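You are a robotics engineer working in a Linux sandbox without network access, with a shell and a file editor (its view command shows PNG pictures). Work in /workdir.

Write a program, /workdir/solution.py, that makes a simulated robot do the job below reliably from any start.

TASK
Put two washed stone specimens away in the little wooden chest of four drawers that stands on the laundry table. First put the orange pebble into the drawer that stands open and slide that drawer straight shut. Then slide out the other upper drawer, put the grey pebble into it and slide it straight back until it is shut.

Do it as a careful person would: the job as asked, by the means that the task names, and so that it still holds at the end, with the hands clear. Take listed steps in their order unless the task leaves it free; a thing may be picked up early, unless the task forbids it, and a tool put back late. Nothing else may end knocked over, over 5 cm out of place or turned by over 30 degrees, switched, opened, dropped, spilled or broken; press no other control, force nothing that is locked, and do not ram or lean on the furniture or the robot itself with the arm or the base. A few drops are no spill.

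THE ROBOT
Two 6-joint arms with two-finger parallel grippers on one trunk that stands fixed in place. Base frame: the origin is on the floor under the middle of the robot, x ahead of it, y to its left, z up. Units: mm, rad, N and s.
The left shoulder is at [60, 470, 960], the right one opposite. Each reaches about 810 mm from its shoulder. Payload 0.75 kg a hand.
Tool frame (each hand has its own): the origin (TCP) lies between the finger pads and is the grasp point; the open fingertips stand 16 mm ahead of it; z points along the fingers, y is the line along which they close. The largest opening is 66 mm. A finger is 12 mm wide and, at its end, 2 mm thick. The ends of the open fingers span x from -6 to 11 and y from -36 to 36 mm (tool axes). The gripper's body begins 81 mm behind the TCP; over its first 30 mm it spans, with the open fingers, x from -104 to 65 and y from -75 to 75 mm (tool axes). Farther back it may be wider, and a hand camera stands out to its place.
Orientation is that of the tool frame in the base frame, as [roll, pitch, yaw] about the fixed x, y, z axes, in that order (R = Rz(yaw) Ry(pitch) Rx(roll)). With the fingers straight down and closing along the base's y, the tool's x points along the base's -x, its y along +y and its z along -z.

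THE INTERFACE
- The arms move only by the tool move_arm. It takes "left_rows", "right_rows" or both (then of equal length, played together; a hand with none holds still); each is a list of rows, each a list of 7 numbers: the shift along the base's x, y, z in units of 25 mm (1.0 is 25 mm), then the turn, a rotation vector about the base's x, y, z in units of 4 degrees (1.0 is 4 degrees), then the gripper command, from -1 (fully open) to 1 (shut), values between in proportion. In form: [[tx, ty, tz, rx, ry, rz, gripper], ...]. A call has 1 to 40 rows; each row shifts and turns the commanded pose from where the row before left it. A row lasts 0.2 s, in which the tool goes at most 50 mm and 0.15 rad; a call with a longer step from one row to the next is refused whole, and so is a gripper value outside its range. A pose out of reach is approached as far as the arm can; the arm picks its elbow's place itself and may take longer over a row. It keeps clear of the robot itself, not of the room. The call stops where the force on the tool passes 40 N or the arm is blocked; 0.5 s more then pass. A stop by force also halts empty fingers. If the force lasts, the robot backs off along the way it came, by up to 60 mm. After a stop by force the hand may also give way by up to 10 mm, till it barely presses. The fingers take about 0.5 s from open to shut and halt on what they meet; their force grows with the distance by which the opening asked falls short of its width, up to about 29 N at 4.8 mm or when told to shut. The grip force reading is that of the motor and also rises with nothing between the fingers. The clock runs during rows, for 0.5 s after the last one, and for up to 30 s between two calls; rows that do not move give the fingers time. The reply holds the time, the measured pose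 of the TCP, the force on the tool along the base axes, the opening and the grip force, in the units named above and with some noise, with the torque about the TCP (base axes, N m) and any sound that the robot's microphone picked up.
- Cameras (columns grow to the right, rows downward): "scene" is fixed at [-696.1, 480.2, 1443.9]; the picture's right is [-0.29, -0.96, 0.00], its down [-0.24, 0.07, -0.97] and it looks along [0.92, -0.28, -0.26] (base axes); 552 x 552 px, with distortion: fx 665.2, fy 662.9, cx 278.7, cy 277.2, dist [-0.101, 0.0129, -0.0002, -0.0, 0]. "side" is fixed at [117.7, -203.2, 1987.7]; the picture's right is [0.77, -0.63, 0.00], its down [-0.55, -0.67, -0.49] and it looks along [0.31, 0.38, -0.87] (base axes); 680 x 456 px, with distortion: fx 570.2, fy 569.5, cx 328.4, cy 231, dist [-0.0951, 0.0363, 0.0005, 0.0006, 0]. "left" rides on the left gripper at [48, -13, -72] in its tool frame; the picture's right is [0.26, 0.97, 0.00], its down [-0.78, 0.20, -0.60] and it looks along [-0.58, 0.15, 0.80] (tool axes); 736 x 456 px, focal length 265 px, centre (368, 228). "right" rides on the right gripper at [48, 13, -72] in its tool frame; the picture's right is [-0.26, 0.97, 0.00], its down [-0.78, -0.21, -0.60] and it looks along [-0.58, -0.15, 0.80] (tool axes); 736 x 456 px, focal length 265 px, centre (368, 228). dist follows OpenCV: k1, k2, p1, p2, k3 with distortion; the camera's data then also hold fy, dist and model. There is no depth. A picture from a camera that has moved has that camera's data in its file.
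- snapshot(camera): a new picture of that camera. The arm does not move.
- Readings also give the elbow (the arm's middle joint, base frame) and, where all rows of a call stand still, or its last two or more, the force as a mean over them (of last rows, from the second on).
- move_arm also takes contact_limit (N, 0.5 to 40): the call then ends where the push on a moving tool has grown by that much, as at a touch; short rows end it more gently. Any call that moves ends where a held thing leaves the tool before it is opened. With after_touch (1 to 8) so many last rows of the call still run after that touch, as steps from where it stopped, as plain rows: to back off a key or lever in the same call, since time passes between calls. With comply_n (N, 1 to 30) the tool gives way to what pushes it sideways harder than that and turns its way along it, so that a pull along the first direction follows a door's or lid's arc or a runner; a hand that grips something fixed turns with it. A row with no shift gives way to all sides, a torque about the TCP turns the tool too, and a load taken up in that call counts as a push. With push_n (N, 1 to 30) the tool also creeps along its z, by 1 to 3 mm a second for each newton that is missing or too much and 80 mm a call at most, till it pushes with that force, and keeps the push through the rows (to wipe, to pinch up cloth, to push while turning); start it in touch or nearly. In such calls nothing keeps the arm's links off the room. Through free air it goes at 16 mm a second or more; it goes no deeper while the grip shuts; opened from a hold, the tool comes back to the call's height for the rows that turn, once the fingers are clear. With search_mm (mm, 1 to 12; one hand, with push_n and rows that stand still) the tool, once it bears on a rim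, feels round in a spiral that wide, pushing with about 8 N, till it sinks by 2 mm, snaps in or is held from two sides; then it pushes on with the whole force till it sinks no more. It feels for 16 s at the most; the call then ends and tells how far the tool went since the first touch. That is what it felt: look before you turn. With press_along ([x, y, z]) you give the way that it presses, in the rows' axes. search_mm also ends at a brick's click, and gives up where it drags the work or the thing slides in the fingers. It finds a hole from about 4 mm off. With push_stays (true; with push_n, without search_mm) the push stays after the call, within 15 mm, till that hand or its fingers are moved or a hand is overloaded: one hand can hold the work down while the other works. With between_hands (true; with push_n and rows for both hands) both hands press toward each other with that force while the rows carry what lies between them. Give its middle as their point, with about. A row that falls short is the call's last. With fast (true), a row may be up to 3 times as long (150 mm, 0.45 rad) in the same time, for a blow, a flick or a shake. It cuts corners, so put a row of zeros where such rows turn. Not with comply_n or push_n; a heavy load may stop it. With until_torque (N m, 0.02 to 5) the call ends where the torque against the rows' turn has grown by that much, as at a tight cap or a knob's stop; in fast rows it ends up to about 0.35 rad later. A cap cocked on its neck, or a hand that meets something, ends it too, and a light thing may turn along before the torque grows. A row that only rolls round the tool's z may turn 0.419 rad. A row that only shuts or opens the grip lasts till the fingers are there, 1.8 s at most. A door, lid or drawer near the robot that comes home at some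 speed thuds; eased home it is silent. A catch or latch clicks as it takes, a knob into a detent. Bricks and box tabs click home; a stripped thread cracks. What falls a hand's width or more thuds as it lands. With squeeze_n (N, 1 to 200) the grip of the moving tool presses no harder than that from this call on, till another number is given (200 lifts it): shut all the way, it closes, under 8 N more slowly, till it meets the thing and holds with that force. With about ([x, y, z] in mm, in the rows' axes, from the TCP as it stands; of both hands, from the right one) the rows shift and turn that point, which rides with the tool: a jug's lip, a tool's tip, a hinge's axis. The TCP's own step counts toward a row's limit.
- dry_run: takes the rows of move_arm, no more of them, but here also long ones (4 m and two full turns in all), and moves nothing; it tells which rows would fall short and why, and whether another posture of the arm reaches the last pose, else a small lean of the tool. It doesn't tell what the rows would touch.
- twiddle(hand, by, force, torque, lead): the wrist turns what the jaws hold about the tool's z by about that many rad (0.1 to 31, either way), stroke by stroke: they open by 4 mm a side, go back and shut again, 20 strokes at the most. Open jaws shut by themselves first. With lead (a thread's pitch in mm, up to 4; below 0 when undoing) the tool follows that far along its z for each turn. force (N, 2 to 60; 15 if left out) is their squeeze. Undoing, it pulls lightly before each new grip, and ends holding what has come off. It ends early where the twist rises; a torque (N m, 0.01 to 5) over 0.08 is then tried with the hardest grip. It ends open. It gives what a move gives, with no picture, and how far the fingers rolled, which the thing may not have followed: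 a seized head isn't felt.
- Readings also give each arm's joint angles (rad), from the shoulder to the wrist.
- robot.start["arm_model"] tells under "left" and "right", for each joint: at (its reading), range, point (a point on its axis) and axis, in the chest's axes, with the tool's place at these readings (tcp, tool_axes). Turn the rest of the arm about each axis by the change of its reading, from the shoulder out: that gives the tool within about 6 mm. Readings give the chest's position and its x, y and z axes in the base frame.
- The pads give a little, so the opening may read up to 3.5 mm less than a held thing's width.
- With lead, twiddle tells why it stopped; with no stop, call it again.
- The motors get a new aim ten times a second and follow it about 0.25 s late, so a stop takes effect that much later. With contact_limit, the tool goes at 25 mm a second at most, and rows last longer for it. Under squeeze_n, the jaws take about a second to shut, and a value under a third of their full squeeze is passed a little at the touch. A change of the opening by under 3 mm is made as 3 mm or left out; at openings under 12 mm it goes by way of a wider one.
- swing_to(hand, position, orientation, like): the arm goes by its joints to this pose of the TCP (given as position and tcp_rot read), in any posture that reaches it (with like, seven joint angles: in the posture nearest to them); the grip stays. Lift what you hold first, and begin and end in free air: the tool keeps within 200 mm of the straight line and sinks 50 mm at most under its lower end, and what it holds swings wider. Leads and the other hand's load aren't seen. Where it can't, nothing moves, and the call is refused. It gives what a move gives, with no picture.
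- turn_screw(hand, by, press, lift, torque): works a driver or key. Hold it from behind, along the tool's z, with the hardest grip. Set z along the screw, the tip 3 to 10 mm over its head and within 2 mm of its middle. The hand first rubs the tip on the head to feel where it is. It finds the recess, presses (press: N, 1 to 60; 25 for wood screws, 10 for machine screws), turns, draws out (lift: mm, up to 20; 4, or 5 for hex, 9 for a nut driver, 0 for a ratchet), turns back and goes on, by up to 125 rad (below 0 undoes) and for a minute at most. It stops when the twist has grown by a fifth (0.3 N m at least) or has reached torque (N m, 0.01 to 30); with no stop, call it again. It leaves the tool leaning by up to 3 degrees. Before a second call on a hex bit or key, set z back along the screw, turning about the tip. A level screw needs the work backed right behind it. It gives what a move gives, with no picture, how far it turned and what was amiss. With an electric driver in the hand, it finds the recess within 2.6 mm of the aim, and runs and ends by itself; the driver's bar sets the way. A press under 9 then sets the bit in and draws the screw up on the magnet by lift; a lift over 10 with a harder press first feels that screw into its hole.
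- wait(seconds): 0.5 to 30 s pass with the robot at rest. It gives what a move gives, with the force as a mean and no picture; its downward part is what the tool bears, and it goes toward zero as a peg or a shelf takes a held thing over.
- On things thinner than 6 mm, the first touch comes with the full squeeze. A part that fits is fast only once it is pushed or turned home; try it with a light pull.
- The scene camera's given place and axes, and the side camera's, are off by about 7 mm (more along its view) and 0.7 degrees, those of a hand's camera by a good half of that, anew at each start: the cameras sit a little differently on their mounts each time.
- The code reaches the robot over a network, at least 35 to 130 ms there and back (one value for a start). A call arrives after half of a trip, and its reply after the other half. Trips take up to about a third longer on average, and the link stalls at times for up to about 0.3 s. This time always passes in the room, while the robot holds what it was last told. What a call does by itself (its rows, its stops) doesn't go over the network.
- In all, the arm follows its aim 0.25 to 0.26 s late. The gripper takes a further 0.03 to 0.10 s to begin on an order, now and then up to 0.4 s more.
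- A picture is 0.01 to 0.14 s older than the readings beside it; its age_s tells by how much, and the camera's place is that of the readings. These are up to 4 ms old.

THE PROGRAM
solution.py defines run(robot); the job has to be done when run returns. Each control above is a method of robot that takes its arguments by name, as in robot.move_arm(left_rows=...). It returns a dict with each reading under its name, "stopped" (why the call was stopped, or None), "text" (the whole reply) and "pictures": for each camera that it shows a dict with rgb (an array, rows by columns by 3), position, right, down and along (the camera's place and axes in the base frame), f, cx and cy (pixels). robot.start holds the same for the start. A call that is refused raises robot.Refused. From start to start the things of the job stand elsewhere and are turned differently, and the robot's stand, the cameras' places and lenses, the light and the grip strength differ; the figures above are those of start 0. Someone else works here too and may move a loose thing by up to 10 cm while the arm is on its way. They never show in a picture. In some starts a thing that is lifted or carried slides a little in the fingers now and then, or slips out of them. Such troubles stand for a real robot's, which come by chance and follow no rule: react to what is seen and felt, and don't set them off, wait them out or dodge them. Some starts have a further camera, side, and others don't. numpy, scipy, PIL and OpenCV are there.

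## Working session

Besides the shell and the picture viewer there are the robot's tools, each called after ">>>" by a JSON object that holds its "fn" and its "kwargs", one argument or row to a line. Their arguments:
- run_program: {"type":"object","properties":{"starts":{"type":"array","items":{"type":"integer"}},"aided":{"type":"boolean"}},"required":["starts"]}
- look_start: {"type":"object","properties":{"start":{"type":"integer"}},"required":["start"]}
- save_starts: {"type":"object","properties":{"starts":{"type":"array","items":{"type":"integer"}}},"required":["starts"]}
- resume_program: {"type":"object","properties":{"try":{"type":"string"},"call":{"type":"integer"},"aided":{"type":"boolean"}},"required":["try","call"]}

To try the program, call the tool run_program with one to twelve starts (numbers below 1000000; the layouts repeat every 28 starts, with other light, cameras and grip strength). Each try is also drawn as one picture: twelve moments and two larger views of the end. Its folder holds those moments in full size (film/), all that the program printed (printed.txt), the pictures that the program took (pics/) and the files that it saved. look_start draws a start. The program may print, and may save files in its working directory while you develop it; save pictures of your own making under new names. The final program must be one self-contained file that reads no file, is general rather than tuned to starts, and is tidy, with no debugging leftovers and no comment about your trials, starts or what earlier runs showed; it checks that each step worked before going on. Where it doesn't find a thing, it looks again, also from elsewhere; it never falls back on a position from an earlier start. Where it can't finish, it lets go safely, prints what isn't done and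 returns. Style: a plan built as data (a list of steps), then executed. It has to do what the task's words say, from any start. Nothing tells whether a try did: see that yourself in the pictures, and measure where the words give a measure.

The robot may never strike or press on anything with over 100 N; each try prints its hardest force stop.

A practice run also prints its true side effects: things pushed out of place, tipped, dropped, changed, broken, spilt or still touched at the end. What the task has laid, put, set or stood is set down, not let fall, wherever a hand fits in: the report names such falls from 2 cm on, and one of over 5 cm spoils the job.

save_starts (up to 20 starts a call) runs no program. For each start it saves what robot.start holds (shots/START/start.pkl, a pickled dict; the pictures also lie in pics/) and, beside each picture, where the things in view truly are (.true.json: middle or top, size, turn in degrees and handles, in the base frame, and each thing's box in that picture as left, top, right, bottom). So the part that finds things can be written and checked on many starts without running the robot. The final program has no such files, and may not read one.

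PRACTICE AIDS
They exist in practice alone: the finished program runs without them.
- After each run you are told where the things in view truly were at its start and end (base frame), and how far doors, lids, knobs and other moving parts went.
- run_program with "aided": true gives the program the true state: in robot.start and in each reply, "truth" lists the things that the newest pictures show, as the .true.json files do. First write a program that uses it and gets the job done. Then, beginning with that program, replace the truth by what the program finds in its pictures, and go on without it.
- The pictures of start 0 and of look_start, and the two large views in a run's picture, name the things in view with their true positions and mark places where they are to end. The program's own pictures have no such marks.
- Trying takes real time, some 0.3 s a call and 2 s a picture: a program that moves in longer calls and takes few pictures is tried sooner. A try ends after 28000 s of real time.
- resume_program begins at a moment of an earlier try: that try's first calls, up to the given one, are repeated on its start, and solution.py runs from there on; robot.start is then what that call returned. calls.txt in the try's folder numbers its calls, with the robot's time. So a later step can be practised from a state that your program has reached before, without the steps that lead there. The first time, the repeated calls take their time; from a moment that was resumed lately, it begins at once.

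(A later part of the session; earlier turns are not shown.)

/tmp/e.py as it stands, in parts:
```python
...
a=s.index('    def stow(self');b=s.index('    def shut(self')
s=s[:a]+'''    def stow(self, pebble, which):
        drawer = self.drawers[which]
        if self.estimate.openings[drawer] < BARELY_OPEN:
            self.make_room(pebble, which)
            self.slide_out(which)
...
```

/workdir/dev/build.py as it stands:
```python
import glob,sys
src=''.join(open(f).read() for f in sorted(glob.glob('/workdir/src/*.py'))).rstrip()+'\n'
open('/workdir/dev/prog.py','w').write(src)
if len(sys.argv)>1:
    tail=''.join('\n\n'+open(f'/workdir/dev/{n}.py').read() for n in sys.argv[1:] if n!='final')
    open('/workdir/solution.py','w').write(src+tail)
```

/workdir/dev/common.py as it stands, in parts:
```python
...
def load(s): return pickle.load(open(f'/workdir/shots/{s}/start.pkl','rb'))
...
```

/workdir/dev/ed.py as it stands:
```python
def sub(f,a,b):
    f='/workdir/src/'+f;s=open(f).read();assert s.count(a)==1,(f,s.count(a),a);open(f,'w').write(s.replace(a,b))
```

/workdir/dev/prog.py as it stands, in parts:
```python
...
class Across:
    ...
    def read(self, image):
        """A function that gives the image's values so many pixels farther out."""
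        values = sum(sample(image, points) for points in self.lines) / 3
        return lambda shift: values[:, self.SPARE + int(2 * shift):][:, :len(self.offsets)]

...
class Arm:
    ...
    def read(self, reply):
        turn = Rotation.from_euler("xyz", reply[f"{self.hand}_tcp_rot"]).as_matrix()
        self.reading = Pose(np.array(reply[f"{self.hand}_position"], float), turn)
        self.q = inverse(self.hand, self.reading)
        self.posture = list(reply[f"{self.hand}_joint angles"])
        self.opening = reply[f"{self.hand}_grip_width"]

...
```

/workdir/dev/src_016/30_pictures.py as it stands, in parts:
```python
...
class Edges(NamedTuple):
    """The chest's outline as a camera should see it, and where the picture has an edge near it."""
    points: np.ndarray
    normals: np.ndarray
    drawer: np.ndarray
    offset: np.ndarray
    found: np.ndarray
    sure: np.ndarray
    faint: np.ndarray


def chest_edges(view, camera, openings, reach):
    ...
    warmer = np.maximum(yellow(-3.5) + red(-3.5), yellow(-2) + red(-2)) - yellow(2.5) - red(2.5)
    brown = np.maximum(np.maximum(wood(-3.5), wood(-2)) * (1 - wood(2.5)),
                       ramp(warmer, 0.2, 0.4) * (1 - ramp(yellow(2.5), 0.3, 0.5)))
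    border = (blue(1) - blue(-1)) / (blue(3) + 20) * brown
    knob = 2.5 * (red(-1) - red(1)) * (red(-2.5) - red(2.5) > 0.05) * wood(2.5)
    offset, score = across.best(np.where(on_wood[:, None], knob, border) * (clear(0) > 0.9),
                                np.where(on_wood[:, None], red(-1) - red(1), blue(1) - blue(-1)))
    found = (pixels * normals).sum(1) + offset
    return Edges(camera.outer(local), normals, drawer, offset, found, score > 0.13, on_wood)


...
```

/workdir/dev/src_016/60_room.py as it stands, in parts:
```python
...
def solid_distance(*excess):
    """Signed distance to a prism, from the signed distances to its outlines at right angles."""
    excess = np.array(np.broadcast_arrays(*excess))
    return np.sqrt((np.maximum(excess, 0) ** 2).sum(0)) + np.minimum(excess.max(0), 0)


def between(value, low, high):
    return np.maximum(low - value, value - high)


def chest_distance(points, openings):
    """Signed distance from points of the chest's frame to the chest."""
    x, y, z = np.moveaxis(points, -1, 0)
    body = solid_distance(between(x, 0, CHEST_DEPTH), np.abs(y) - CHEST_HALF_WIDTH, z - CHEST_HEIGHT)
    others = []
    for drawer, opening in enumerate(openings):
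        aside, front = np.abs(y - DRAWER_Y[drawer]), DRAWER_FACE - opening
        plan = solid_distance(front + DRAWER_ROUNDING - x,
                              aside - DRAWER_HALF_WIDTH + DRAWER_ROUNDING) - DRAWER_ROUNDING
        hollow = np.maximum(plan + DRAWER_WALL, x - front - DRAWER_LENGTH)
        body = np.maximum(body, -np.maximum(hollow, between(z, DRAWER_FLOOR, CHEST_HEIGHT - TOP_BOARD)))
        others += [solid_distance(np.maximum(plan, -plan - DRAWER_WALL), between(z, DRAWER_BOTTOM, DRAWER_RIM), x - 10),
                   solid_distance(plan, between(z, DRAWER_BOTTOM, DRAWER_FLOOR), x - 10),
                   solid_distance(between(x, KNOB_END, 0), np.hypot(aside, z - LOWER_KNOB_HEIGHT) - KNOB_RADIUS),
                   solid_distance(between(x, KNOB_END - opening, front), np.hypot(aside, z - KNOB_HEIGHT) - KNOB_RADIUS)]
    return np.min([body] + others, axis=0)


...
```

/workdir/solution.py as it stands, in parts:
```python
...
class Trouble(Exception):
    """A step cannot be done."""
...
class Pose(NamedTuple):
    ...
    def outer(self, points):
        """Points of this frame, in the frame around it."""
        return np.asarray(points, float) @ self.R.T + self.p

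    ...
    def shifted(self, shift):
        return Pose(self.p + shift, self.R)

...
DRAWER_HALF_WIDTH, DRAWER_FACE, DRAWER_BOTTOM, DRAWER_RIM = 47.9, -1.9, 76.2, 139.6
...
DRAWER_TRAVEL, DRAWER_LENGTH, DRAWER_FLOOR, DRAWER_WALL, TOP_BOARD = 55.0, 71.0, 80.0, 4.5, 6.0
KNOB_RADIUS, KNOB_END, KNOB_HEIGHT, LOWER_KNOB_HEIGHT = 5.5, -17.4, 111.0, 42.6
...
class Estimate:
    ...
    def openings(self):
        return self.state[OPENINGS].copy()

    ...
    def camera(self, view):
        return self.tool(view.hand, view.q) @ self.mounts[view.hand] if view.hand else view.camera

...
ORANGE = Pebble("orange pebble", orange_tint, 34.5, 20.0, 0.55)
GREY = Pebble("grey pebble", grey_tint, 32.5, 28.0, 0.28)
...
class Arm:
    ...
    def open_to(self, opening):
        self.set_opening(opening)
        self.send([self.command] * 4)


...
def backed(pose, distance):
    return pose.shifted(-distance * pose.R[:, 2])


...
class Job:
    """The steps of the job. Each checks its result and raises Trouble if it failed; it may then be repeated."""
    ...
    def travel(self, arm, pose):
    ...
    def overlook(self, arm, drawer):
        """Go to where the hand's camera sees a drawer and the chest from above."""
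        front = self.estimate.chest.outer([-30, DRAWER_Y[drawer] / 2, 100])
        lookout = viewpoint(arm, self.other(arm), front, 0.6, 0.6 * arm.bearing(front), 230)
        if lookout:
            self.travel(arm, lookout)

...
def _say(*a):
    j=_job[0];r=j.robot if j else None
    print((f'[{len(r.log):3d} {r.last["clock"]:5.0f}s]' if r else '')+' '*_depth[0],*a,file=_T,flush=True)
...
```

```bash
cd /workdir && cat src/70_arm.py src/80_planning.py; cat dev/x6.py dev/trace.py dev/log.py
```

```text
# -------------------------------------------------------------------------------------- the arms

LEAST_PEBBLE_WIDTH = 12.0


def friction_band(hand, q):
    """By how much a command must lead the joints to turn them down (first row) or up."""
    tool, _, points = forward(hand, q)
    lever = np.linalg.norm((tool.p - 100 * tool.R[:, 2] - points[1])[:2])
    return np.array([[-5, 5 - 0.09 * lever, -18, -3, -7, -4], [2, 1, 1, 4, 5, 4]]) / 1000


class Arm:
    """Moves one arm by its true pose, making up for the sag and friction of its joints."""

    def __init__(self, robot, hand, estimate):
        self.robot, self.hand, self.estimate = robot, hand, estimate
        self.read(robot.start)
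        self.command, self.goal, self.grip = None, self.q, -1.0
        self.rising = np.zeros(6, int)
        self.learned = np.zeros((2, 6))
        self.low = JOINT_LOW.copy()
        self.load = self.taken_at = None
        self.parked, self.calibrated = True, False
        self.nominal_mount = self.reading.inverse() @ View(robot.start["pictures"][hand]).camera
        self.mount_match = 0.0
        self.estimate.mounts[hand] = self.nominal_mount

    def read(self, reply):
        turn = Rotation.from_euler("xyz", reply[f"{self.hand}_tcp_rot"]).as_matrix()
        self.reading = Pose(np.array(reply[f"{self.hand}_position"], float), turn)
        self.q = inverse(self.hand, self.reading)
        self.posture = list(reply[f"{self.hand}_joint angles"])
        self.opening = reply[f"{self.hand}_grip_width"]

    @property
    def pose(self):
        return self.estimate.tool(self.hand, self.q)

    def points(self):
        hand = hand_points(self.hand, self.opening)
        return np.r_[hand, self.load.points()] if self.load else hand

    def joints(self, pose):
        return self.estimate.joints(self.hand, pose)

    def reaches(self, *poses, stretch=0.0):
        """Whether the arm gets to these poses, with the elbow by so much straighter than it likes."""
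        low = self.low - stretch * np.eye(6)[2]
        return all((between(self.joints(pose), low, JOINT_HIGH) < -0.05).all() for pose in poses)

    def bearing(self, point):
        x, y, _ = point - shoulder(self.hand)
        return np.arctan2(y, x)

    def view(self, picture=None):
        """A picture of the hand's camera; the fingers and their load are marked as hiding the rest."""
        view = View(picture or self.robot.snapshot(camera=self.hand)["pictures"][self.hand])
        view.hand, view.q = self.hand, inverse(self.hand, view.camera @ self.nominal_mount.inverse())
        if self.mount_match < 0.88 and self.opening > FULL_OPENING - 1:
            mount, match = fit_mount(view, self.opening, self.nominal_mount)
            if match > max(self.mount_match, 0.6):
                self.estimate.mounts[self.hand], self.mount_match = mount, match
        mount = self.estimate.mounts[self.hand]
        for side in (1, -1):
            view.hide(mount.inner(finger_wedge(side, self.opening, 56)))
            view.hide(mount.inner(finger_root(side, self.opening)))
        if self.load:
            view.hide(mount.inner(self.load.points()), grow=15)
        return view

    def align(self):
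        """Give the robot an absolute aim, so that it is known what the rows add up from."""
        self.command = forward(self.hand, self.q + friction_band(self.hand, self.q).mean(0))[0]
        orientation = Rotation.from_matrix(self.command.R).as_euler("xyz").tolist()
        self.read(self.robot.swing_to(hand=self.hand, position=self.command.p.tolist(),
                                      orientation=orientation, like=self.posture))

    def send(self, poses):
        """Play commanded poses as rows."""
        rows = []
        for target in poses:
            for pose in line(self.command, target, 45, 0.14):
                change = self.command.change_to(pose)
                rows.append([*(change[:3] / 25).tolist(), *(np.degrees(change[3:]) / 4).tolist(), self.grip])
                self.command = pose
        for first in range(0, len(rows), 40):
            reply = self.robot.move_arm(**{f"{self.hand}_rows": rows[first:first + 40]})
            self.read(reply)
            dropped = self.load is not None and self.opening < LEAST_PEBBLE_WIDTH
            if reply["stopped"] or dropped:
                self.command, self.goal = self.reading, self.q
                if dropped:
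                    self.load = None
                elif self.q[2] < self.low[2] + 0.2:
                    self.low[2] += 0.08  # near full stretch, the joints' friction reads as a great force
                raise Trouble(f"the {self.hand} hand lost its load" if dropped else reply["stopped"])

    def led(self, q, rising):
        return q + (friction_band(self.hand, q) + self.learned)[rising, range(6)]

    def follow(self, path, free=True):
        """Go through these joint readings, one a row; in free air, learn how the joints trail."""
        if self.command is None:
            self.align()
        aims, standing, turned = [], self.q if free else self.goal, np.zeros(6)
        for q in path:
            rising = np.where(np.abs(q - standing) > 0.0015, q > standing, self.rising).astype(int)
            if not aims and (rising != self.rising).any():
                aims.append(self.led(standing, rising))
            moved = np.where((q > standing) == rising, q, standing)
            turned = np.where(rising == self.rising, turned, 0) + np.abs(moved - standing)
            standing, self.rising = moved, rising
            aims.append(self.led(q, rising))
        self.goal = path[-1]
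        self.send([forward(self.hand, q)[0] for q in aims + aims[-1:]])
        if free:
            miss = np.clip(self.goal - self.q, -0.015, 0.015) * (turned > 0.002)
            self.learned[self.rising, range(6)] += 0.6 * miss
            self.learned[1 - self.rising, range(6)] += 0.2 * miss

    def glide(self, *poses, step=8.0, free=True):
        """Go along straight lines through true poses; in touch with something, go on from the last aim."""
        starts = (self.estimate.tool(self.hand, self.q if free else self.goal),) + poses
        self.follow([self.joints(pose) for start, end in zip(starts, poses)
                     for pose in line(start, end, step, step / 120)], free)

    def sweep(self, *stations):
        """Go by the joints through these joint readings, starting and ending gently."""
        path = []
        for start, end in zip((self.q,) + stations, stations):
            span = np.linalg.norm(forward(self.hand, end)[0].p - forward(self.hand, start)[0].p)
            count = int(max(np.abs(end - start).max() / 0.085, span / 28)) + 2
            path += [start + (end - start) * (1 - np.cos(np.pi * (i + 1) / count)) / 2 for i in range(count)]
        self.follow(path)

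    def settle(self, pose):
        """Correct what is left of the way to a true pose in free air."""
        for _ in range(4):
            miss = self.pose.change_to(pose)
            if max(np.linalg.norm(miss[:3]), 80 * np.linalg.norm(miss[3:])) < 1:
                return
            self.glide(pose)
        if np.linalg.norm(pose.p - self.pose.p) > 8:
            raise Trouble(f"the {self.hand} hand does not get to where it is sent")

    def back_out(self, way):
        """Go along a way that leads out of a tight place, from its nearest pose on, in spite of stops."""
        for _ in range(4):
            nearest = int(np.argmin([np.linalg.norm(pose.p - self.pose.p) for pose in way]))
            with suppress(Trouble):
                return self.glide(*way[min(nearest + 1, len(way) - 1):])
        raise Trouble(f"the {self.hand} hand cannot back out")

    def set_opening(self, opening):
        """Have the fingers go to an opening during the next move."""
        self.grip = float(np.clip(1 - 2 * opening / FULL_OPENING, -1, 1))

    def open_to(self, opening):
        self.set_opening(opening)
        self.send([self.command] * 4)


# ------------------------------------------------------------------------------------- planning

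KNOB_HOLD, PRESSING_TIP = np.array([3.3, 0.0, 11.5]), np.array([9.0, 0.0, FINGERTIP])
PEBBLE_OPENING, KNOB_OPENING, RELEASE_PLAY = 58.0, 26.0, 7.0
LOW_THINGS = 30.0
REST_WAIST = 0.35


def holding(point, place, axes):
    """The pose with these axes that has a point of the tool at a place."""
    return Pose(place - axes @ point, axes)


def pebble_hold(height):
    """The point of the tool where the middle of a pebble of this height is held."""
    return np.array([1.5, 0.0, FINGERTIP - min(height / 2 - 1.5, 10)])


def backed(pose, distance):
    return pose.shifted(-distance * pose.R[:, 2])


def way_up(grasp):
    return [grasp, backed(grasp, 10).shifted(8 * UP), backed(grasp, 60).shifted(12 * UP)]


def rest_posture(waist):
    """Joint readings that have the hand drawn in and high over all that stands on the table."""
    return np.array([waist, -0.45, 1.4, 0.0, 1.95, 0.0])


def clearances(arm, other, poses):
    """For each pose, how far a hand keeps from the chest, from low things and from the other hand."""
    points = placed(poses, arm.points())
    apart = cKDTree(other.pose.outer(other.points())).query(points, distance_upper_bound=80)[0]
    return np.minimum(chest_clearance(arm.estimate, points),
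                      np.minimum(points[..., 2] - arm.estimate.table - LOW_THINGS, apart - 10).min(-1))


def plan_route(arm, other, start, end):
    """Joint readings to sweep through on the way to end: none if the way is clear, else higher ones."""
    def raised(q, height):
        pose = arm.estimate.tool(arm.hand, q)
        higher = pose.shifted(height * UP + 0.5 * height * unit((shoulder(arm.hand) - pose.p) * [1, 1, 0]))
        return arm.joints(higher) if arm.reaches(higher) else q

    def shortfall(route):
        way = np.concatenate([np.linspace(a, b, 14) for a, b in zip([start] + route, route)])
        poses = [arm.estimate.tool(arm.hand, q) for q in way]
        room, places = clearances(arm, other, poses), np.array([pose.p for pose in poses])
        wanted = np.minimum(25, np.minimum(*(room[i] - 2 + 0.1 * np.linalg.norm(places - places[i], axis=1)
                                             for i in (0, -1))))
        return max((wanted - room).max(), 0)

    routes = [[end]]
    for height in (50, 100, 170):
        routes += [[raised(start, height), end], [raised(end, height), end],
                   [raised(start, height), raised(end, height), end]]
    routes.append([raised(start, 60), rest_posture(start[0]), rest_posture(end[0]), raised(end, 60), end])
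    return next((route for route in routes if not shortfall(route)), None) or min(routes, key=shortfall)


def viewpoint(arm, other, target, tilt, heading, distance, roll=0.0):
    """A pose that looks at a target past the fingers, flatter and from farther off if need be, or None."""
    sight = unit([-0.2, -0.05 * SIDES[arm.hand], 1])
    for flatter, farther in product(np.radians(range(0, 46, 5)), (0, 50, 100)):
        axes = aim(tilt + flatter, heading, heading + np.pi / 2 + roll)
        pose = holding(arm.estimate.mounts[arm.hand].p + sight * (distance + farther), target, axes)
        if arm.reaches(pose) and clearances(arm, other, [pose])[0] > 20:
            return pose
    return None


def plan_grasp(arm, stone, scene):
    """The most upright pose that takes a lying pebble by a narrow side, clear of a scene's chest, or None."""
    points, bearing, options = hand_points(arm.hand, PEBBLE_OPENING), arm.bearing(stone.centre), []
    for tilt, swerve, twist in product(np.radians(range(0, 56, 5)), np.radians(range(-60, 61, 20)),
                                       np.radians(range(-180, 180, 15))):
        axes = aim(tilt, bearing + swerve, bearing + swerve + np.pi / 2 + twist)
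        closing = axes[:, 1]
        width = stone.width(closing)
        askew = np.linalg.norm(np.cross(closing, stone.shape @ closing)) / (width / 2) ** 2
        cost = width + 12 * tilt + 40 * abs(closing[2]) + 25 * askew + abs(swerve + twist) + 0.3 * abs(swerve)
        options.append((cost, axes))
    options.sort(key=lambda option: option[0])
    for stretch, (_, axes) in product((0, 0.16), options):
        pose = holding(pebble_hold(stone.width(UP)), stone.centre, axes)
        if arm.reaches(pose, backed(pose, 80), pose.shifted(15 * UP), stretch=stretch):
            way = placed([backed(pose, distance) for distance in (0, 25, 50, 80)], points)
            fingertips = points[:, 2] > 0
            heights = way[..., 2] - scene.table
            if (chest_clearance(scene, way).min() > 8 and heights[:, fingertips].min() > -1.5
                    and heights[:, ~fingertips].min() > 4):
                return pose
    return None


def plan_laying(arm, place):
    """The pose that lays a held pebble on a place of the table as it lay before, or None."""
    taken = arm.taken_at
    turn = rotation(UP * (arm.bearing(place) - arm.bearing(taken.p)))
    pose = Pose(np.r_[place[:2], taken.p[2]], turn @ taken.R)
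    well_off = arm.estimate.chest.inner(place)[0] < -DRAWER_TRAVEL - 130
    return pose if well_off and arm.reaches(*way_up(pose)) else None


def most_upright(arm, point, place, heading, closing):
    """The least tilted pose within reach that has a point of the tool at a place, or None."""
    low, high, found = -0.02, 1.2, None
    for _ in range(8):
        tilt = (low + high) / 2
        pose = holding(point, place, aim(tilt, heading, closing))
        if arm.reaches(pose):
            high, found = tilt, pose
        else:
            low = tilt
    return found


def descent(arm, load, drawer, heading, closing):
    """How far a held pebble falls after going down an open drawer as far as there is room, and the poses."""
    chest, openings = arm.estimate.chest, arm.estimate.openings
    hand = hand_points(arm.hand, load.width(Y_AXIS) + RELEASE_PLAY)
    points = np.r_[load.points(), hand[hand[:, 2] > -105]]
    middle = np.array([(DRAWER_FACE + DRAWER_WALL - openings[drawer]) / 2, DRAWER_Y[drawer]])
    sideways = corners(np.linspace(-2, 2, 5), np.linspace(-2, 2, 5), [0])
    centre, path, fall = np.r_[middle, CHEST_HEIGHT + 26], [], np.inf
    while fall > 2:
        centre = centre - 2 * UP
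        pose = most_upright(arm, load.centre, chest.outer(centre), heading, closing)
        if pose is None:
            break
        local = chest.inner(pose.outer(points))
        near = np.maximum(local[local[:, 2] < CHEST_HEIGHT + 7], [-np.inf, -np.inf, DRAWER_FLOOR + 7])
        room = chest_distance(sideways[:, None] + near, openings).min(1, initial=6)
        best = np.argmax(room - 0.03 * np.linalg.norm((centre + sideways)[:, :2] - middle, axis=1))
        if room[best] < 2 or local[:, 2].min() < DRAWER_FLOOR:
            break
        centre = centre + sideways[best]
        path.append(pose.shifted(chest.R @ sideways[best]))
        fall = centre[2] - load.width(pose.R[2]) / 2 - DRAWER_FLOOR
    return fall, path


def plan_descent(arm, load, drawer):
    """The least fall with which a held pebble can be let go in a drawer, and the way down to there."""
    chest, yaw = arm.estimate.chest, arm.estimate.yaw
    toward = arm.bearing(chest.outer(DRAWER_Y[drawer] * Y_AXIS)) - yaw
    return min((descent(arm, load, drawer, yaw + share * toward, yaw + np.pi / 2 + twist * share * toward)
                for share, twist in product((0.3, 0.55, 0.8), (0.3, 0.8))), key=lambda option: option[0])


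def knob_pose(chest, drawer, opening, axes):
    """The tool's pose that holds a knob; axes are the tool's in the chest's frame."""
    return chest @ holding(KNOB_HOLD, knob_middle(drawer, opening), axes)


def plan_knob(arm, drawer, dip):
    """Tool axes, in the chest's frame, that reach a knob over all of its way, or None.

    The fingers close on it from above and below. Where they dip, they pry the knob's end up,
    which keeps the light chest from tipping over toward a pull.
    """
    for swerve in np.radians([0, 10, 20, 30, 40]):
        axes = aim(np.pi / 2 - dip, swerve * SIDES[arm.hand]) @ rotation(-UP * SIDES[arm.hand] * np.pi / 2)
        ends = [knob_pose(arm.estimate.chest, drawer, opening, axes) for opening in (-12, DRAWER_TRAVEL + 50)]
        if arm.reaches(*ends, stretch=-0.1):
            return axes
    return None


def plan_press(arm, drawer):
    """A pose that has the fingertips on the near corner of the chest's top, away from a drawer, or None."""
    side = SIDES[arm.hand]
    for stretch, inset, swerve, tilt in product((-0.25, -0.1, 0), (25, 18, 12), (0, 0.25),
                                                np.radians(range(30, 79, 3))):
        spot = arm.estimate.chest.outer([inset, (inset - CHEST_HALF_WIDTH) * side, CHEST_HEIGHT])
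        pose = holding(PRESSING_TIP, spot, aim(tilt, arm.bearing(spot) - swerve * side))
        if DRAWER_Y[drawer] * side > 0 and arm.reaches(pose, pose.shifted(12 * UP), stretch=stretch):
            return pose
    return None


_KEYS={-170: 'under', -195: 'chest', -206: 'dropin', -171: 'chest'}

_once=set()
def _sc(j):
    k=j.robot.start['left_position'][0]+j.robot.start['right_position'][1]
    return _KEYS[min(_KEYS,key=lambda x:abs(x-k))]
def _first(*k):
    if k in _once: return False
    _once.add(k);_say('SCENARIO',*k);return True
_fp=Job.find_pebble
def _find(j,p):
    s=_fp(j,p)
    if _sc(j)=='pebble' and j.estimate.openings[j.drawers['open' if p is ORANGE else 'other']]>40 and _first('shift',p.name):
        j.forget(p,s.stone.centre)
        s=s._replace(stone=s.stone._replace(centre=s.stone.centre+([-40,80,0] if p is ORANGE else [10,-14,0])))
    return s
Job.find_pebble=_find
_li=Job.lower_into
def _lower(j,arm,d):
    if _sc(j)=='chest' and _first('lower',d): j.estimate.state[[0,1,3]]+=[-40,70,.1] if d else [-15,-12,0]
    if _sc(j) in('dropin','dropout') and _first('drop',d):
        j.overlook(arm,d)
        if _sc(j)=='dropin': j.travel(arm,j.way_into(arm,d)[0])
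        arm.open_to(50);arm.load=None;raise Trouble('test drop')
    return _li(j,arm,d)
Job.lower_into=_lower
_sh,_so,_mr=Job.shut,Job.slide_out,Job.make_room
def _shut(j,w):
    if _sc(j)=='chest' and w=='open' and _first('shut'): j.estimate.state[[0,1,3]]+=[-30,-50,0]
    return _sh(j,w)
def _slide(j,w):
    if _sc(j)=='chest' and _first('slide'): j.estimate.state[[0,1,3]]+=[-20,60,-.1]
    return _so(j,w)
def _room(j,p,w):
    if _sc(j)=='under' and _first('under'):
        j.pick(p,j.find_pebble(p),j.arms[:1]);arm=j.arms[0]
        place=j.estimate.chest.outer([-36,54,14]);P=plan_grasp(arm,Stone(place,np.diag([18,18,14.])**2),j.estimate)
        j.hints[p]=[Sighting(Stone(place,np.diag([18,18,14.])**2),1.,True)]
        return j.set_down(arm,P.shifted(2*UP))
    return _mr(j,p,w)
PLAN=[(n,{_sh:_shut,_so:_slide,_mr:_room}.get(f,f),a) for n,f,a in PLAN]
import functools as _ft
np.set_printoptions(suppress=True,precision=1,linewidth=200)
_T=open('trace.txt','w');_depth=[0];_job=[None]
def _say(*a):
    j=_job[0];r=j.robot if j else None
    print((f'[{len(r.log):3d} {r.last["clock"]:5.0f}s]' if r else '')+' '*_depth[0],*a,file=_T,flush=True)
def _state():
    E=_job[0].estimate;return f'chest {E.state[:3]} yaw {np.degrees(E.yaw):.1f} o {E.openings}'
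def _truth():
    t=_job[0].robot.log[-1][2] if _job[0].robot.log else {}
    t=t.get('truth') if isinstance(t,dict) else None
    return ' TRUE '+' '.join(f"{x['name'][13:24]}:{x.get('now')}" for x in t if x['name'].startswith('little chest upper')) if t else ''
def _brief(x):
    if isinstance(x,Arm): return x.hand
    if isinstance(x,Pebble): return x.name
    if isinstance(x,Stone): return f'stone{x.centre}{2*np.sqrt(np.abs(np.linalg.eigvalsh(x.shape)))}'
    if isinstance(x,Sighting): return _brief(x.stone)+f's{x.score:.2f}'
    if isinstance(x,Pose): return f'pose{x.p}t{np.degrees(np.arccos(-x.R[2,2])):.0f}'
    if isinstance(x,View): return 'view'
    if isinstance(x,np.ndarray): return str(x) if x.size<4 else 'arr'
    if isinstance(x,(list,tuple)): return '('+' '.join(map(_brief,x))+')' if len(x)<4 else f'[{len(x)}..{_brief(x[-1])}]'
    if isinstance(x,(float,np.floating)): return f'{x:.2f}'
    if isinstance(x,(Job,Estimate)): return ''
    return str(x)
def _wrap(f,pre=False,post=None):
    @_ft.wraps(f)
    def g(*a,**k):
        if a and isinstance(a[0],Job): _job[0]=a[0]
        head=f.__name__+' '+' '.join(map(_brief,a))
        if pre: _say('>',head)
        _depth[0]+=1
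        try: out=f(*a,**k)
        except Exception as e: _depth[0]-=1;_say('!',head,repr(e)[:200]);raise
        _depth[0]-=1;_say('<' if pre else '-',head,'=>',_brief(out),post(*a) if post else '')
        return out
    return g
for _n in 'survey_chest stow shut slide_out pick lower_into slide find_pebble find_chest move_aside set_down make_room recover'.split():
    if hasattr(Job,_n): setattr(Job,_n,_wrap(getattr(Job,_n),True,lambda *a:_state()))
for _n in 'spot lock_chest check_chest measure_drawer move_knob is_filled'.split():
    if hasattr(Job,_n): setattr(Job,_n,_wrap(getattr(Job,_n),False,(lambda *a:_state()+f' dragged {a[0].dragged:.0f}'+_truth()) if _n not in('leads','spot') else None))
for _n in 'plan_grasp plan_press roundness'.split(): globals()[_n]=_wrap(globals()[_n])
def _lag(a,*r):
    return f'lag {a.pose.change_to(a.estimate.tool(a.hand,a.goal))*[1,1,1,57,57,57]} w {a.opening} F {a.robot.last[a.hand+"_ft_force"]} q2 {a.q[2]:.2f}'
Arm.open_to=_wrap(Arm.open_to,False,_lag)
_fo=Arm.follow
def _follow(a,path,free=True):
    _fo(a,path,free)
    if not free or np.abs(a.goal-a.q).max()>.02: _say('- follow',a.hand,'free' if free else 'touch',_lag(a))
Arm.follow=_follow
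_fit=Estimate.fit;_counts=[]
def _fit2(E,v,s): r=_fit(E,v,s);_counts.append(r);return r
Estimate.fit=_fit2;_ab=Estimate.absorb
def _ab2(E,views,rivals=None):
    _counts.clear();r=_ab(E,views,rivals);_say('  absorb',r,len(views),max(_counts,key=lambda c:c[0]-c[1],default=None));return r
Estimate.absorb=_ab2
PLAN=[(n,getattr(Job,f.__name__),a) for n,f,a in PLAN]

_pd=plan_descent
def plan_descent(a,l,d):
    r=_pd(a,l,d)
    if a.load: _say('- descent',a.hand,'fall %.0f'%r[0])
    return r
_note=Job.note
def _note2(j,v): _job[0]=j;return _note(j,v)
Job.note=_note2
import pickle as _pk, time as _tm, traceback as _tb
class _Proxy:
    def __init__(s,r): s._r=r;s.start=r.start;s.Refused=r.Refused;s.log=[];s.last=r.start
    def __getattr__(s,n):
        def f(**k):
            try: out=getattr(s._r,n)(**k)
            except s._r.Refused as e: s.log.append((n,k,('refused',str(e))));print('REFUSED',n,e);raise
            s.log.append((n,k,dict(out)))
            if n!='snapshot': s.last=out
            if out.get('stopped'): print('  STOP call',len(s.log),out['stopped'][:150])
            return out
        return f
_run=run
def run(robot):
    p=_Proxy(robot);t=_tm.time()
    try: _run(p)
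    finally:
        _pk.dump((dict(robot.start),p.log),open('log.pkl','wb'));print('real %.0f s'%(_tm.time()-t))
```

```bash
cd /workdir && grep -n "SCENARIO" runs/016_start25/trace.txt; awk '/SCENARIO slide/{f=1} f{print; n++} n>70{exit}' runs/016_start25/trace.txt | cut -c1-220
```

```text
20:[ 21    38s]  SCENARIO lower 1
47:[ 52    93s] SCENARIO shut
96:[103   199s] SCENARIO slide
157:[176   346s]  SCENARIO lower 0
[103   199s] SCENARIO slide
[103   199s] > slide_out  other
[103   199s]  - plan_press right 0 => pose[ 562.    33.8 1064.4]t69 
[111   215s]    absorb False 3 (np.int64(52), np.float64(79.10000000000001))
[111   215s]     absorb True 3 (np.int64(241), np.float64(5.5))
[111   215s]  - lock_chest  (view view view) ([-0.4 -0.4]) => True chest [583.7  64.9 900.9] yaw 1.0 o [-0.9 -0.5] dragged 2 TRUE upper right:0.1 upper left :0.0
[113   219s]     absorb True 1 (np.int64(194), np.float64(3.0999999999999996))
[113   219s]  - check_chest  right => None chest [583.9  65.  900.9] yaw 0.9 o [-0.9 -0.5] dragged 2 TRUE upper right:0.1 upper left :0.0
[113   219s]  - plan_press right 0 => pose[ 602.4  -26.  1065.7]t63 
[116   228s]  > slide  left arr 0 55.00
[118   234s]       absorb True 1 (np.int64(204), np.float64(11.100000000000005))
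[118   234s]    - check_chest  left => None chest [574.6  72.9 900.9] yaw 2.0 o [-0.8 -0.5] dragged 2 TRUE upper right:0.1 upper left :0.0
[124   243s]    - open_to left 0 => None lag [ 0.   0.4 -3.6  0.6  0.2 -0.2] w 12.0 F [5.3, -6.5, -1.3] q2 1.53
[125   245s]    - follow left touch lag [ -2.4  -2.  -15.5   0.6   1.8  -0.3] w 11.8 F [3.5, -0.6, 10.6] q2 1.55
[126   247s]    - follow left touch lag [ -0.8  -2.  -15.4   0.3   1.9  -0.2] w 11.8 F [-20.6, 16.2, 7.4] q2 1.54
[127   248s]    - follow left touch lag [-0.1 -0.1  0.1  0.4 -0.2 -0.1] w 11.8 F [-0.5, -0.7, -3.8] q2 1.54
[128   250s]    - open_to left 26.00 => None lag [-1.4 -1.3 -6.4  0.5  0.7 -0. ] w 26.0 F [8.5, -9.9, -4.7] q2 1.54
[131   257s]       absorb True 1 (np.int64(197), np.float64(5.0))
[131   257s]    - measure_drawer  left 0 [ 568.8  128.5 1012.3] => None chest [580.   74.5 901. ] yaw -0.3 o [-0.7 -0.5] dragged 7 TRUE upper right:0.1 upper left :0.1
[131   257s]   - move_knob  left arr 0 15.00 16.00 => False chest [580.   74.5 901. ] yaw -0.3 o [-0.7 -0.5] dragged 7 TRUE upper right:0.1 upper left :0.1
[133   263s]       absorb True 1 (np.int64(191), np.float64(11.200000000000003))
[133   263s]    - check_chest  left => None chest [579.7  74.5 901. ] yaw -0.3 o [-0.6 -0.5] dragged 7 TRUE upper right:0.1 upper left :0.1
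[139   273s]    - open_to left 0 => None lag [-0.2  1.1  0.2 -0.2  0.2  0.1] w 12.2 F [-13.5, 14.2, 0.4] q2 1.55
[140   275s]    - follow left touch lag [ -1.3   1.  -12.2   0.2   1.3   0.3] w 12.0 F [5.3, -2.1, 10.4] q2 1.56
[141   276s]    - follow left touch lag [ -1.2   0.7 -12.6   0.2   1.    0.6] w 12.0 F [15.2, -14.3, -0.7] q2 1.59
[142   278s]    - follow left touch lag [ -1.7   0.7 -12.5   0.1   1.1   0.5] w 12.0 F [15.1, -15.2, 0.8] q2 1.61
[143   279s]    - follow left touch lag [ 0.1 -0.1  0.1 -0.2 -0.1 -0. ] w 12.0 F [-6.2, 4.6, -10.7] q2 1.61
[144   281s]    - open_to left 26.00 => None lag [-0.7  0.4 -2.  -0.2  0.1 -0. ] w 26.0 F [-1.8, 0.3, -8.7] q2 1.60
[147   288s]       absorb True 1 (np.int64(198), np.float64(7.6))
[147   288s]    - measure_drawer  left 0 [ 556.7  127.6 1012.2] => None chest [580.5  74.5 901. ] yaw -0.5 o [13.3 -0.4] dragged 8 TRUE upper right:0.1 upper left :14.4
[147   288s]   - move_knob  left arr 0 15.00 12.80 => True chest [580.5  74.5 901. ] yaw -0.5 o [13.3 -0.4] dragged 8 TRUE upper right:0.1 upper left :14.4
[149   294s]       absorb True 1 (np.int64(180), np.float64(12.800000000000004))
[149   294s]    - check_chest  left => None chest [580.1  74.6 901. ] yaw -0.4 o [13.5 -0.5] dragged 8 TRUE upper right:0.1 upper left :14.4
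[152   300s]    - open_to left 0 => None lag [-0.5 -0.3  0.2  0.1  0.1  0.1] w 12.2 F [1.1, -5.7, 5.3] q2 1.60
[153   302s]    - follow left touch lag [ -1.6  -0.3 -12.3  -0.    1.4   0.3] w 12.0 F [4.4, -4.4, 10.5] q2 1.61
[154   303s]    - follow left touch lag [ -1.6  -0.3 -12.4   0.    1.5   0.3] w 12.0 F [13.7, -13.2, 1.2] q2 1.63
[155   305s]    - follow left touch lag [ -1.6  -0.2 -12.5   0.1   1.5   0.4] w 12.0 F [14.1, -13.8, 1.2] q2 1.66
[156   306s]    - follow left touch lag [ -2.9  -0.3 -12.5   0.    1.6   0.3] w 12.0 F [14.6, -13.0, 1.6] q2 1.67
[157   307s]    - follow left touch lag [ -3.2  -0.4 -12.4   0.1   1.4   0.2] w 12.0 F [14.8, -12.1, 1.6] q2 1.69
[158   309s]    - follow left touch lag [ -2.3  -0.1 -12.6   0.5   1.3   0.3] w 12.0 F [13.2, -13.7, 3.2] q2 1.72
[159   310s]    - follow left touch lag [ -2.6  -0.4 -12.5   0.6   1.3   0.3] w 12.0 F [14.0, -11.4, 1.3] q2 1.74
[160   311s]    - follow left touch lag [-0.3 -0.   0.1  0.1 -0.1 -0.1] w 12.0 F [-1.3, -1.4, -7.0] q2 1.73
[161   313s]    - open_to left 26.00 => None lag [-0.9  0.6 -1.3  0.5 -0.   0.1] w 25.8 F [-4.0, 3.2, -7.9] q2 1.73
[164   320s]       absorb True 1 (np.int64(170), np.float64(4.6))
[164   320s]    - measure_drawer  left 0 [ 516.5  129.1 1012.2] => None chest [580.4  74.6 901. ] yaw -0.5 o [54.6 -0.4] dragged 8 TRUE upper right:0.1 upper left :54.4
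[164   320s]   - move_knob  left arr 0 41.66 12.80 => True chest [580.4  74.6 901. ] yaw -0.5 o [54.6 -0.4] dragged 8 TRUE upper right:0.1 upper left :54.4
[164   320s]  < slide  left arr 0 55.00 => None chest [580.4  74.6 901. ] yaw -0.5 o [54.6 -0.4]
[165   324s] < slide_out  other => None chest [580.4  74.6 901. ] yaw -0.5 o [54.6 -0.4]
[165   324s] > stow  grey pebble other
[165   324s]  > find_pebble  grey pebble
[168   333s]   - spot  view grey pebble 0.28 => stone[495.4 344.5 915. ][28.  29.5 33.8]s0.84 
[168   333s]  < find_pebble  grey pebble => stone[495.4 344.5 915. ][28.  29.5 33.8]s0.84 chest [580.4  74.6 901. ] yaw -0.5 o [54.6 -0.4]
[168   333s]  - plan_grasp left stone[495.4 344.5 915. ][28.  29.5 33.8]  => pose[496.9 344.4 921. ]t0 
[168   333s]  > pick  grey pebble stone[495.4 344.5 915. ][28.  29.5 33.8]s0.84 (left)
[168   333s]   - plan_grasp left stone[495.4 344.5 915. ][28.  29.5 33.8]  => pose[496.9 344.4 921. ]t0 
[168   333s]   - plan_grasp left stone[495.4 344.5 915. ][28.  29.5 33.8]  => pose[496.9 344.4 921. ]t0 
[170   336s]   - spot  view grey pebble 0.10 => stone[495.4 344.2 915. ][28.  30.2 33.8]s0.81 
[170   336s]   - plan_grasp left stone[495.4 344.2 915. ][28.  29.5 33.8]  => pose[496.9 344.2 921. ]t0 
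[172   337s]   - spot  view grey pebble 0.10 => stone[495.4 343.9 915. ][28.  29.8 34.8]s0.81 
[175   343s]   - open_to left 0 => None lag [-0.6  0.4  1.1  0.1 -0.2  0.3] w 33.2 F [3.7, -1.8, 8.8] q2 1.49
[176   346s]  < pick  grey pebble stone[495.4 344.5 915. ][28.  29.5 33.8]s0.84 (left) => None chest [580.4  74.6 901. ] yaw -0.5 o [54.6 -0.4]
[176   346s]  SCENARIO lower 0
[176   346s]  > lower_into  left 0
[178   349s]      absorb False 1 (np.int64(0), np.float64(81.8))
[184   357s]      absorb True 3 (np.int64(188), np.float64(2.6999999999999997))
[184   357s]   ! check_chest  left Trouble('the chest is not where it was')
[184   357s]  ! lower_into  left 0 Trouble('the chest is not where it was')
[184   357s] ! stow  grey pebble other Trouble('the chest is not where it was')
[184   357s] > stow  grey pebble other
[184   357s]  - descent left fall 21
[184   357s]  > lower_into  left 0
```

```bash
cd /workdir && python3 dev/build.py && awk 'length>120{print FILENAME": "FNR": "length}' src/*.py; python3 -m pyflakes dev/prog.py 2>&1 | head; python3 - <<'E'
import ast,re,collections
src=open('/workdir/dev/prog.py').read()
t=ast.parse(src)
names=set()
for n in ast.walk(t):
    if isinstance(n,(ast.FunctionDef,ast.ClassDef)): names.add(n.name)
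    if isinstance(n,ast.Name) and isinstance(n.ctx,ast.Store): names.add(n.id)
    if isinstance(n,ast.Attribute) and isinstance(n.ctx,ast.Store): names.add(n.attr)
    if isinstance(n,ast.arg): names.add(n.arg)
    if isinstance(n,ast.alias): names.add(n.asname or n.name)
for n in sorted(names):
    c=len(re.findall(r'\b'+re.escape(n)+r'\b',src))
    if c<2: print('once',n)
# unused args / locals
for f in ast.walk(t):
    if isinstance(f,ast.FunctionDef):
        loads={n.id for n in ast.walk(f) if isinstance(n,ast.Name) and isinstance(n.ctx,ast.Load)}
        st={n.id for n in ast.walk(f) if isinstance(n,ast.Name) and isinstance(n.ctx,ast.Store)}|{a.arg for a in f.args.args}
        u=st-loads-{'_','self'}
        if u: print(f.name,u)
E
grep -n "\.offset\b\|\.faint\|\.posture\|\.lifted\|\.released" dev/prog.py; ls dev/*.py | tr '\n' ' '
```

```text
src/60_room.py: 28: 121
python3.13: No module named pyflakes
once __matmul__
once run
note {'hints'}
579:        return agree.sum(), np.where(edges.faint, 0.3, 1)[~agree].sum()
838:        self.posture = list(reply[f"{self.hand}_joint angles"])
882:                                      orientation=orientation, like=self.posture))
1174:        self.lifted, self.released, self.doubted = set(), set(), np.zeros(3)
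1367:        self.lifted.add(pebble)
1368:        self.released.discard(pebble)
1574:            if pebble in self.lifted and self.is_filled(self.scout, drawer):
1576:            if pebble not in self.released:
1581:        self.released.add(pebble)
dev/band.py dev/band2.py dev/build.py dev/common.py dev/crop.py dev/dv.py dev/e1.py dev/e2.py dev/ed.py dev/empty.py dev/fing.py dev/kin.py dev/lay.py dev/log.py dev/mont.py dev/pics.py dev/prog.py dev/replay.py dev/summ.py dev/t1.py dev/t10.py dev/t11.py dev/t12.py dev/t13.py dev/t14.py dev/t15.py dev/t16.py dev/t17.py dev/t18.py dev/t19.py dev/t2.py dev/t20.py dev/t21.py dev/t22.py dev/t23.py dev/t24.py dev/t25.py dev/t26.py dev/t27.py dev/t28.py dev/t29.py dev/t3.py dev/t30.py dev/t31.py dev/t32.py dev/t33.py dev/t4.py dev/t5.py dev/t6.py dev/t7.py dev/t8.py dev/t9.py dev/trace.py dev/vis0.py dev/x1.py dev/x2.py dev/x3.py dev/x4.py dev/x5.py dev/x6.py 
```

```bash
cd /workdir && python3 - <<'E'
import sys; sys.path.insert(0,'dev')
from ed import sub
import inspect; print(inspect.getsource(sub))
E
python3 - <<'E'
import pickle
for s in range(0,28):
    d=pickle.load(open(f'/workdir/shots/{s}/start.pkl','rb'))
    print(s,[round(x,1) for x in d['pictures']['scene']['position']],list(d['pictures']))
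E
```

```text
def sub(f,a,b):
    f='/workdir/src/'+f;s=open(f).read();assert s.count(a)==1,(f,s.count(a),a);open(f,'w').write(s.replace(a,b))

0 [np.float64(-696.1), np.float64(480.2), np.float64(1443.9)] ['scene', 'right', 'left', 'side']
1 [np.float64(626.8), np.float64(-846.5), np.float64(1410.2)] ['scene', 'right', 'left', 'side']
2 [np.float64(-339.6), np.float64(439.5), np.float64(1447.2)] ['scene', 'right', 'left', 'side']
3 [np.float64(90.9), np.float64(-4.6), np.float64(2010.7)] ['scene', 'right', 'left', 'side']
4 [np.float64(23.8), np.float64(49.4), np.float64(1961.5)] ['scene', 'right', 'left', 'side']
5 [np.float64(195.4), np.float64(16.3), np.float64(2045.5)] ['scene', 'right', 'left', 'side']
6 [np.float64(-443.0), np.float64(329.5), np.float64(1275.6)] ['scene', 'right', 'left', 'side']
7 [np.float64(-320.7), np.float64(497.4), np.float64(1326.1)] ['scene', 'right', 'left', 'side']
8 [np.float64(318.6), np.float64(316.1), np.float64(2008.2)] ['scene', 'right', 'left', 'side']
9 [np.float64(-347.3), np.float64(451.9), np.float64(1403.8)] ['scene', 'right', 'left', 'side']
10 [np.float64(-699.7), np.float64(695.7), np.float64(1366.2)] ['scene', 'right', 'left', 'side']
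11 [np.float64(598.5), np.float64(-1155.1), np.float64(1602.0)] ['scene', 'right', 'left', 'side']
12 [np.float64(233.2), np.float64(252.7), np.float64(2014.0)] ['scene', 'right', 'left', 'side']
13 [np.float64(-296.0), np.float64(499.6), np.float64(1476.2)] ['scene', 'right', 'left', 'side']
14 [np.float64(626.8), np.float64(-799.6), np.float64(1475.4)] ['scene', 'right', 'left', 'side']
15 [np.float64(-450.9), np.float64(775.1), np.float64(1648.1)] ['scene', 'right', 'left', 'side']
16 [np.float64(682.2), np.float64(-861.1), np.float64(1509.5)] ['scene', 'right', 'left', 'side']
17 [np.float64(102.7), np.float64(4.9), np.float64(2016.9)] ['scene', 'right', 'left', 'side']
18 [np.float64(149.1), np.float64(647.4), np.float64(1481.6)] ['scene', 'right', 'left', 'side']
19 [np.float64(-238.7), np.float64(546.6), np.float64(1458.4)] ['scene', 'right', 'left', 'side']
20 [np.float64(-15.5), np.float64(-802.6), np.float64(1378.3)] ['scene', 'right', 'left', 'side']
21 [np.float64(713.5), np.float64(-1124.2), np.float64(1658.9)] ['scene', 'right', 'left', 'side']
22 [np.float64(678.8), np.float64(608.4), np.float64(1487.6)] ['scene', 'right', 'left', 'side']
23 [np.float64(-370.9), np.float64(529.9), np.float64(1280.5)] ['scene', 'right', 'left', 'side']
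24 [np.float64(40.9), np.float64(670.0), np.float64(1493.6)] ['scene', 'right', 'left', 'side']
25 [np.float64(475.0), np.float64(-1189.9), np.float64(1592.0)] ['scene', 'right', 'left', 'side']
26 [np.float64(575.7), np.float64(-842.5), np.float64(1454.8)] ['scene', 'right', 'left', 'side']
27 [np.float64(614.1), np.float64(-823.2), np.float64(1419.9)] ['scene', 'right', 'left', 'side']
```

```bash
cd /workdir && python3 - <<'E'
import sys; sys.path.insert(0,'dev')
from ed import sub
sub('30_pictures.py',"    offset: np.ndarray\n    found","    found")
sub('30_pictures.py',"Edges(camera.outer(local), normals, drawer, offset, found,","Edges(camera.outer(local), normals, drawer, found,")
sub('60_room.py',"""        others += [solid_distance(np.maximum(plan, -plan - DRAWER_WALL), between(z, DRAWER_BOTTOM, DRAWER_RIM), x - 10),
                   solid_distance(plan, between(z, DRAWER_BOTTOM, DRAWER_FLOOR), x - 10),
                   solid_distance(between(x, KNOB_END, 0), np.hypot(aside, z - LOWER_KNOB_HEIGHT) - KNOB_RADIUS),
                   solid_distance(between(x, KNOB_END - opening, front), np.hypot(aside, z - KNOB_HEIGHT) - KNOB_RADIUS)]
""","""        walls = np.maximum(plan, -plan - DRAWER_WALL)
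        upper_knob, lower_knob = (np.hypot(aside, z - level) - KNOB_RADIUS
                                  for level in (KNOB_HEIGHT, LOWER_KNOB_HEIGHT))
        others += [solid_distance(walls, between(z, DRAWER_BOTTOM, DRAWER_RIM), x - 10),
                   solid_distance(plan, between(z, DRAWER_BOTTOM, DRAWER_FLOOR), x - 10),
                   solid_distance(upper_knob, between(x, KNOB_END - opening, front)),
                   solid_distance(lower_knob, between(x, KNOB_END, 0))]
""")
E
cat > dev/x7.py <<'E'
_KEYS={(-320.7,497.4):'pebble',(626.8,-799.6):'dropout',(598.5,-1155.1):'pebble noside',(575.7,-842.5):'noside',(614.1,-823.2):'late',(626.8,-846.5):'late noside'}
_once=set()
def _sc(j):
    k=np.array(j.robot.start['pictures']['scene']['position'][:2])
    return _KEYS[min(_KEYS,key=lambda x:np.abs(k-x).sum())].split()
def _first(*k):
    if k in _once: return False
    _once.add(k);_say('SCENARIO',*k);return True
_init=Job.__init__
def _init2(j,robot):
    j.robot=robot
    if 'noside' in _sc(j): del robot.start['pictures']['side']
    _init(j,robot)
Job.__init__=_init2
_fp=Job.find_pebble
def _find(j,p):
    s=_fp(j,p)
    if 'pebble' in _sc(j) and j.estimate.openings[j.drawers['open' if p is ORANGE else 'other']]>40 and _first('shift',p.name):
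        j.hints[p]=[]
        s=s._replace(stone=s.stone._replace(centre=s.stone.centre+([-40,80,0] if p is ORANGE else [-60,-70,0])))
    return s
Job.find_pebble=_find
_ci=Job.close_in
def _close(j,arm,p,s):
    stone,grasp=_ci(j,arm,p,s)
    if 'late' in _sc(j) and _first('late',p.name):
        d=np.array([-70,0,0.]) if p is GREY else np.array([-10,70,0.])
        j.travel(arm,backed(grasp.shifted(d),45))
        return stone._replace(centre=stone.centre+d),grasp.shifted(d)
    return stone,grasp
Job.close_in=_close
_li=Job.lower_into
def _lower(j,arm,d):
    if 'dropout' in _sc(j) and _first('drop',d):
        j.overlook(arm,d)
        arm.open_to(50);arm.load=None;raise Trouble('test drop')
    return _li(j,arm,d)
Job.lower_into=_lower
E
python3 dev/build.py trace x7 log && python3 -c "import ast;ast.parse(open('solution.py').read())"
```

```text
(no output)
```

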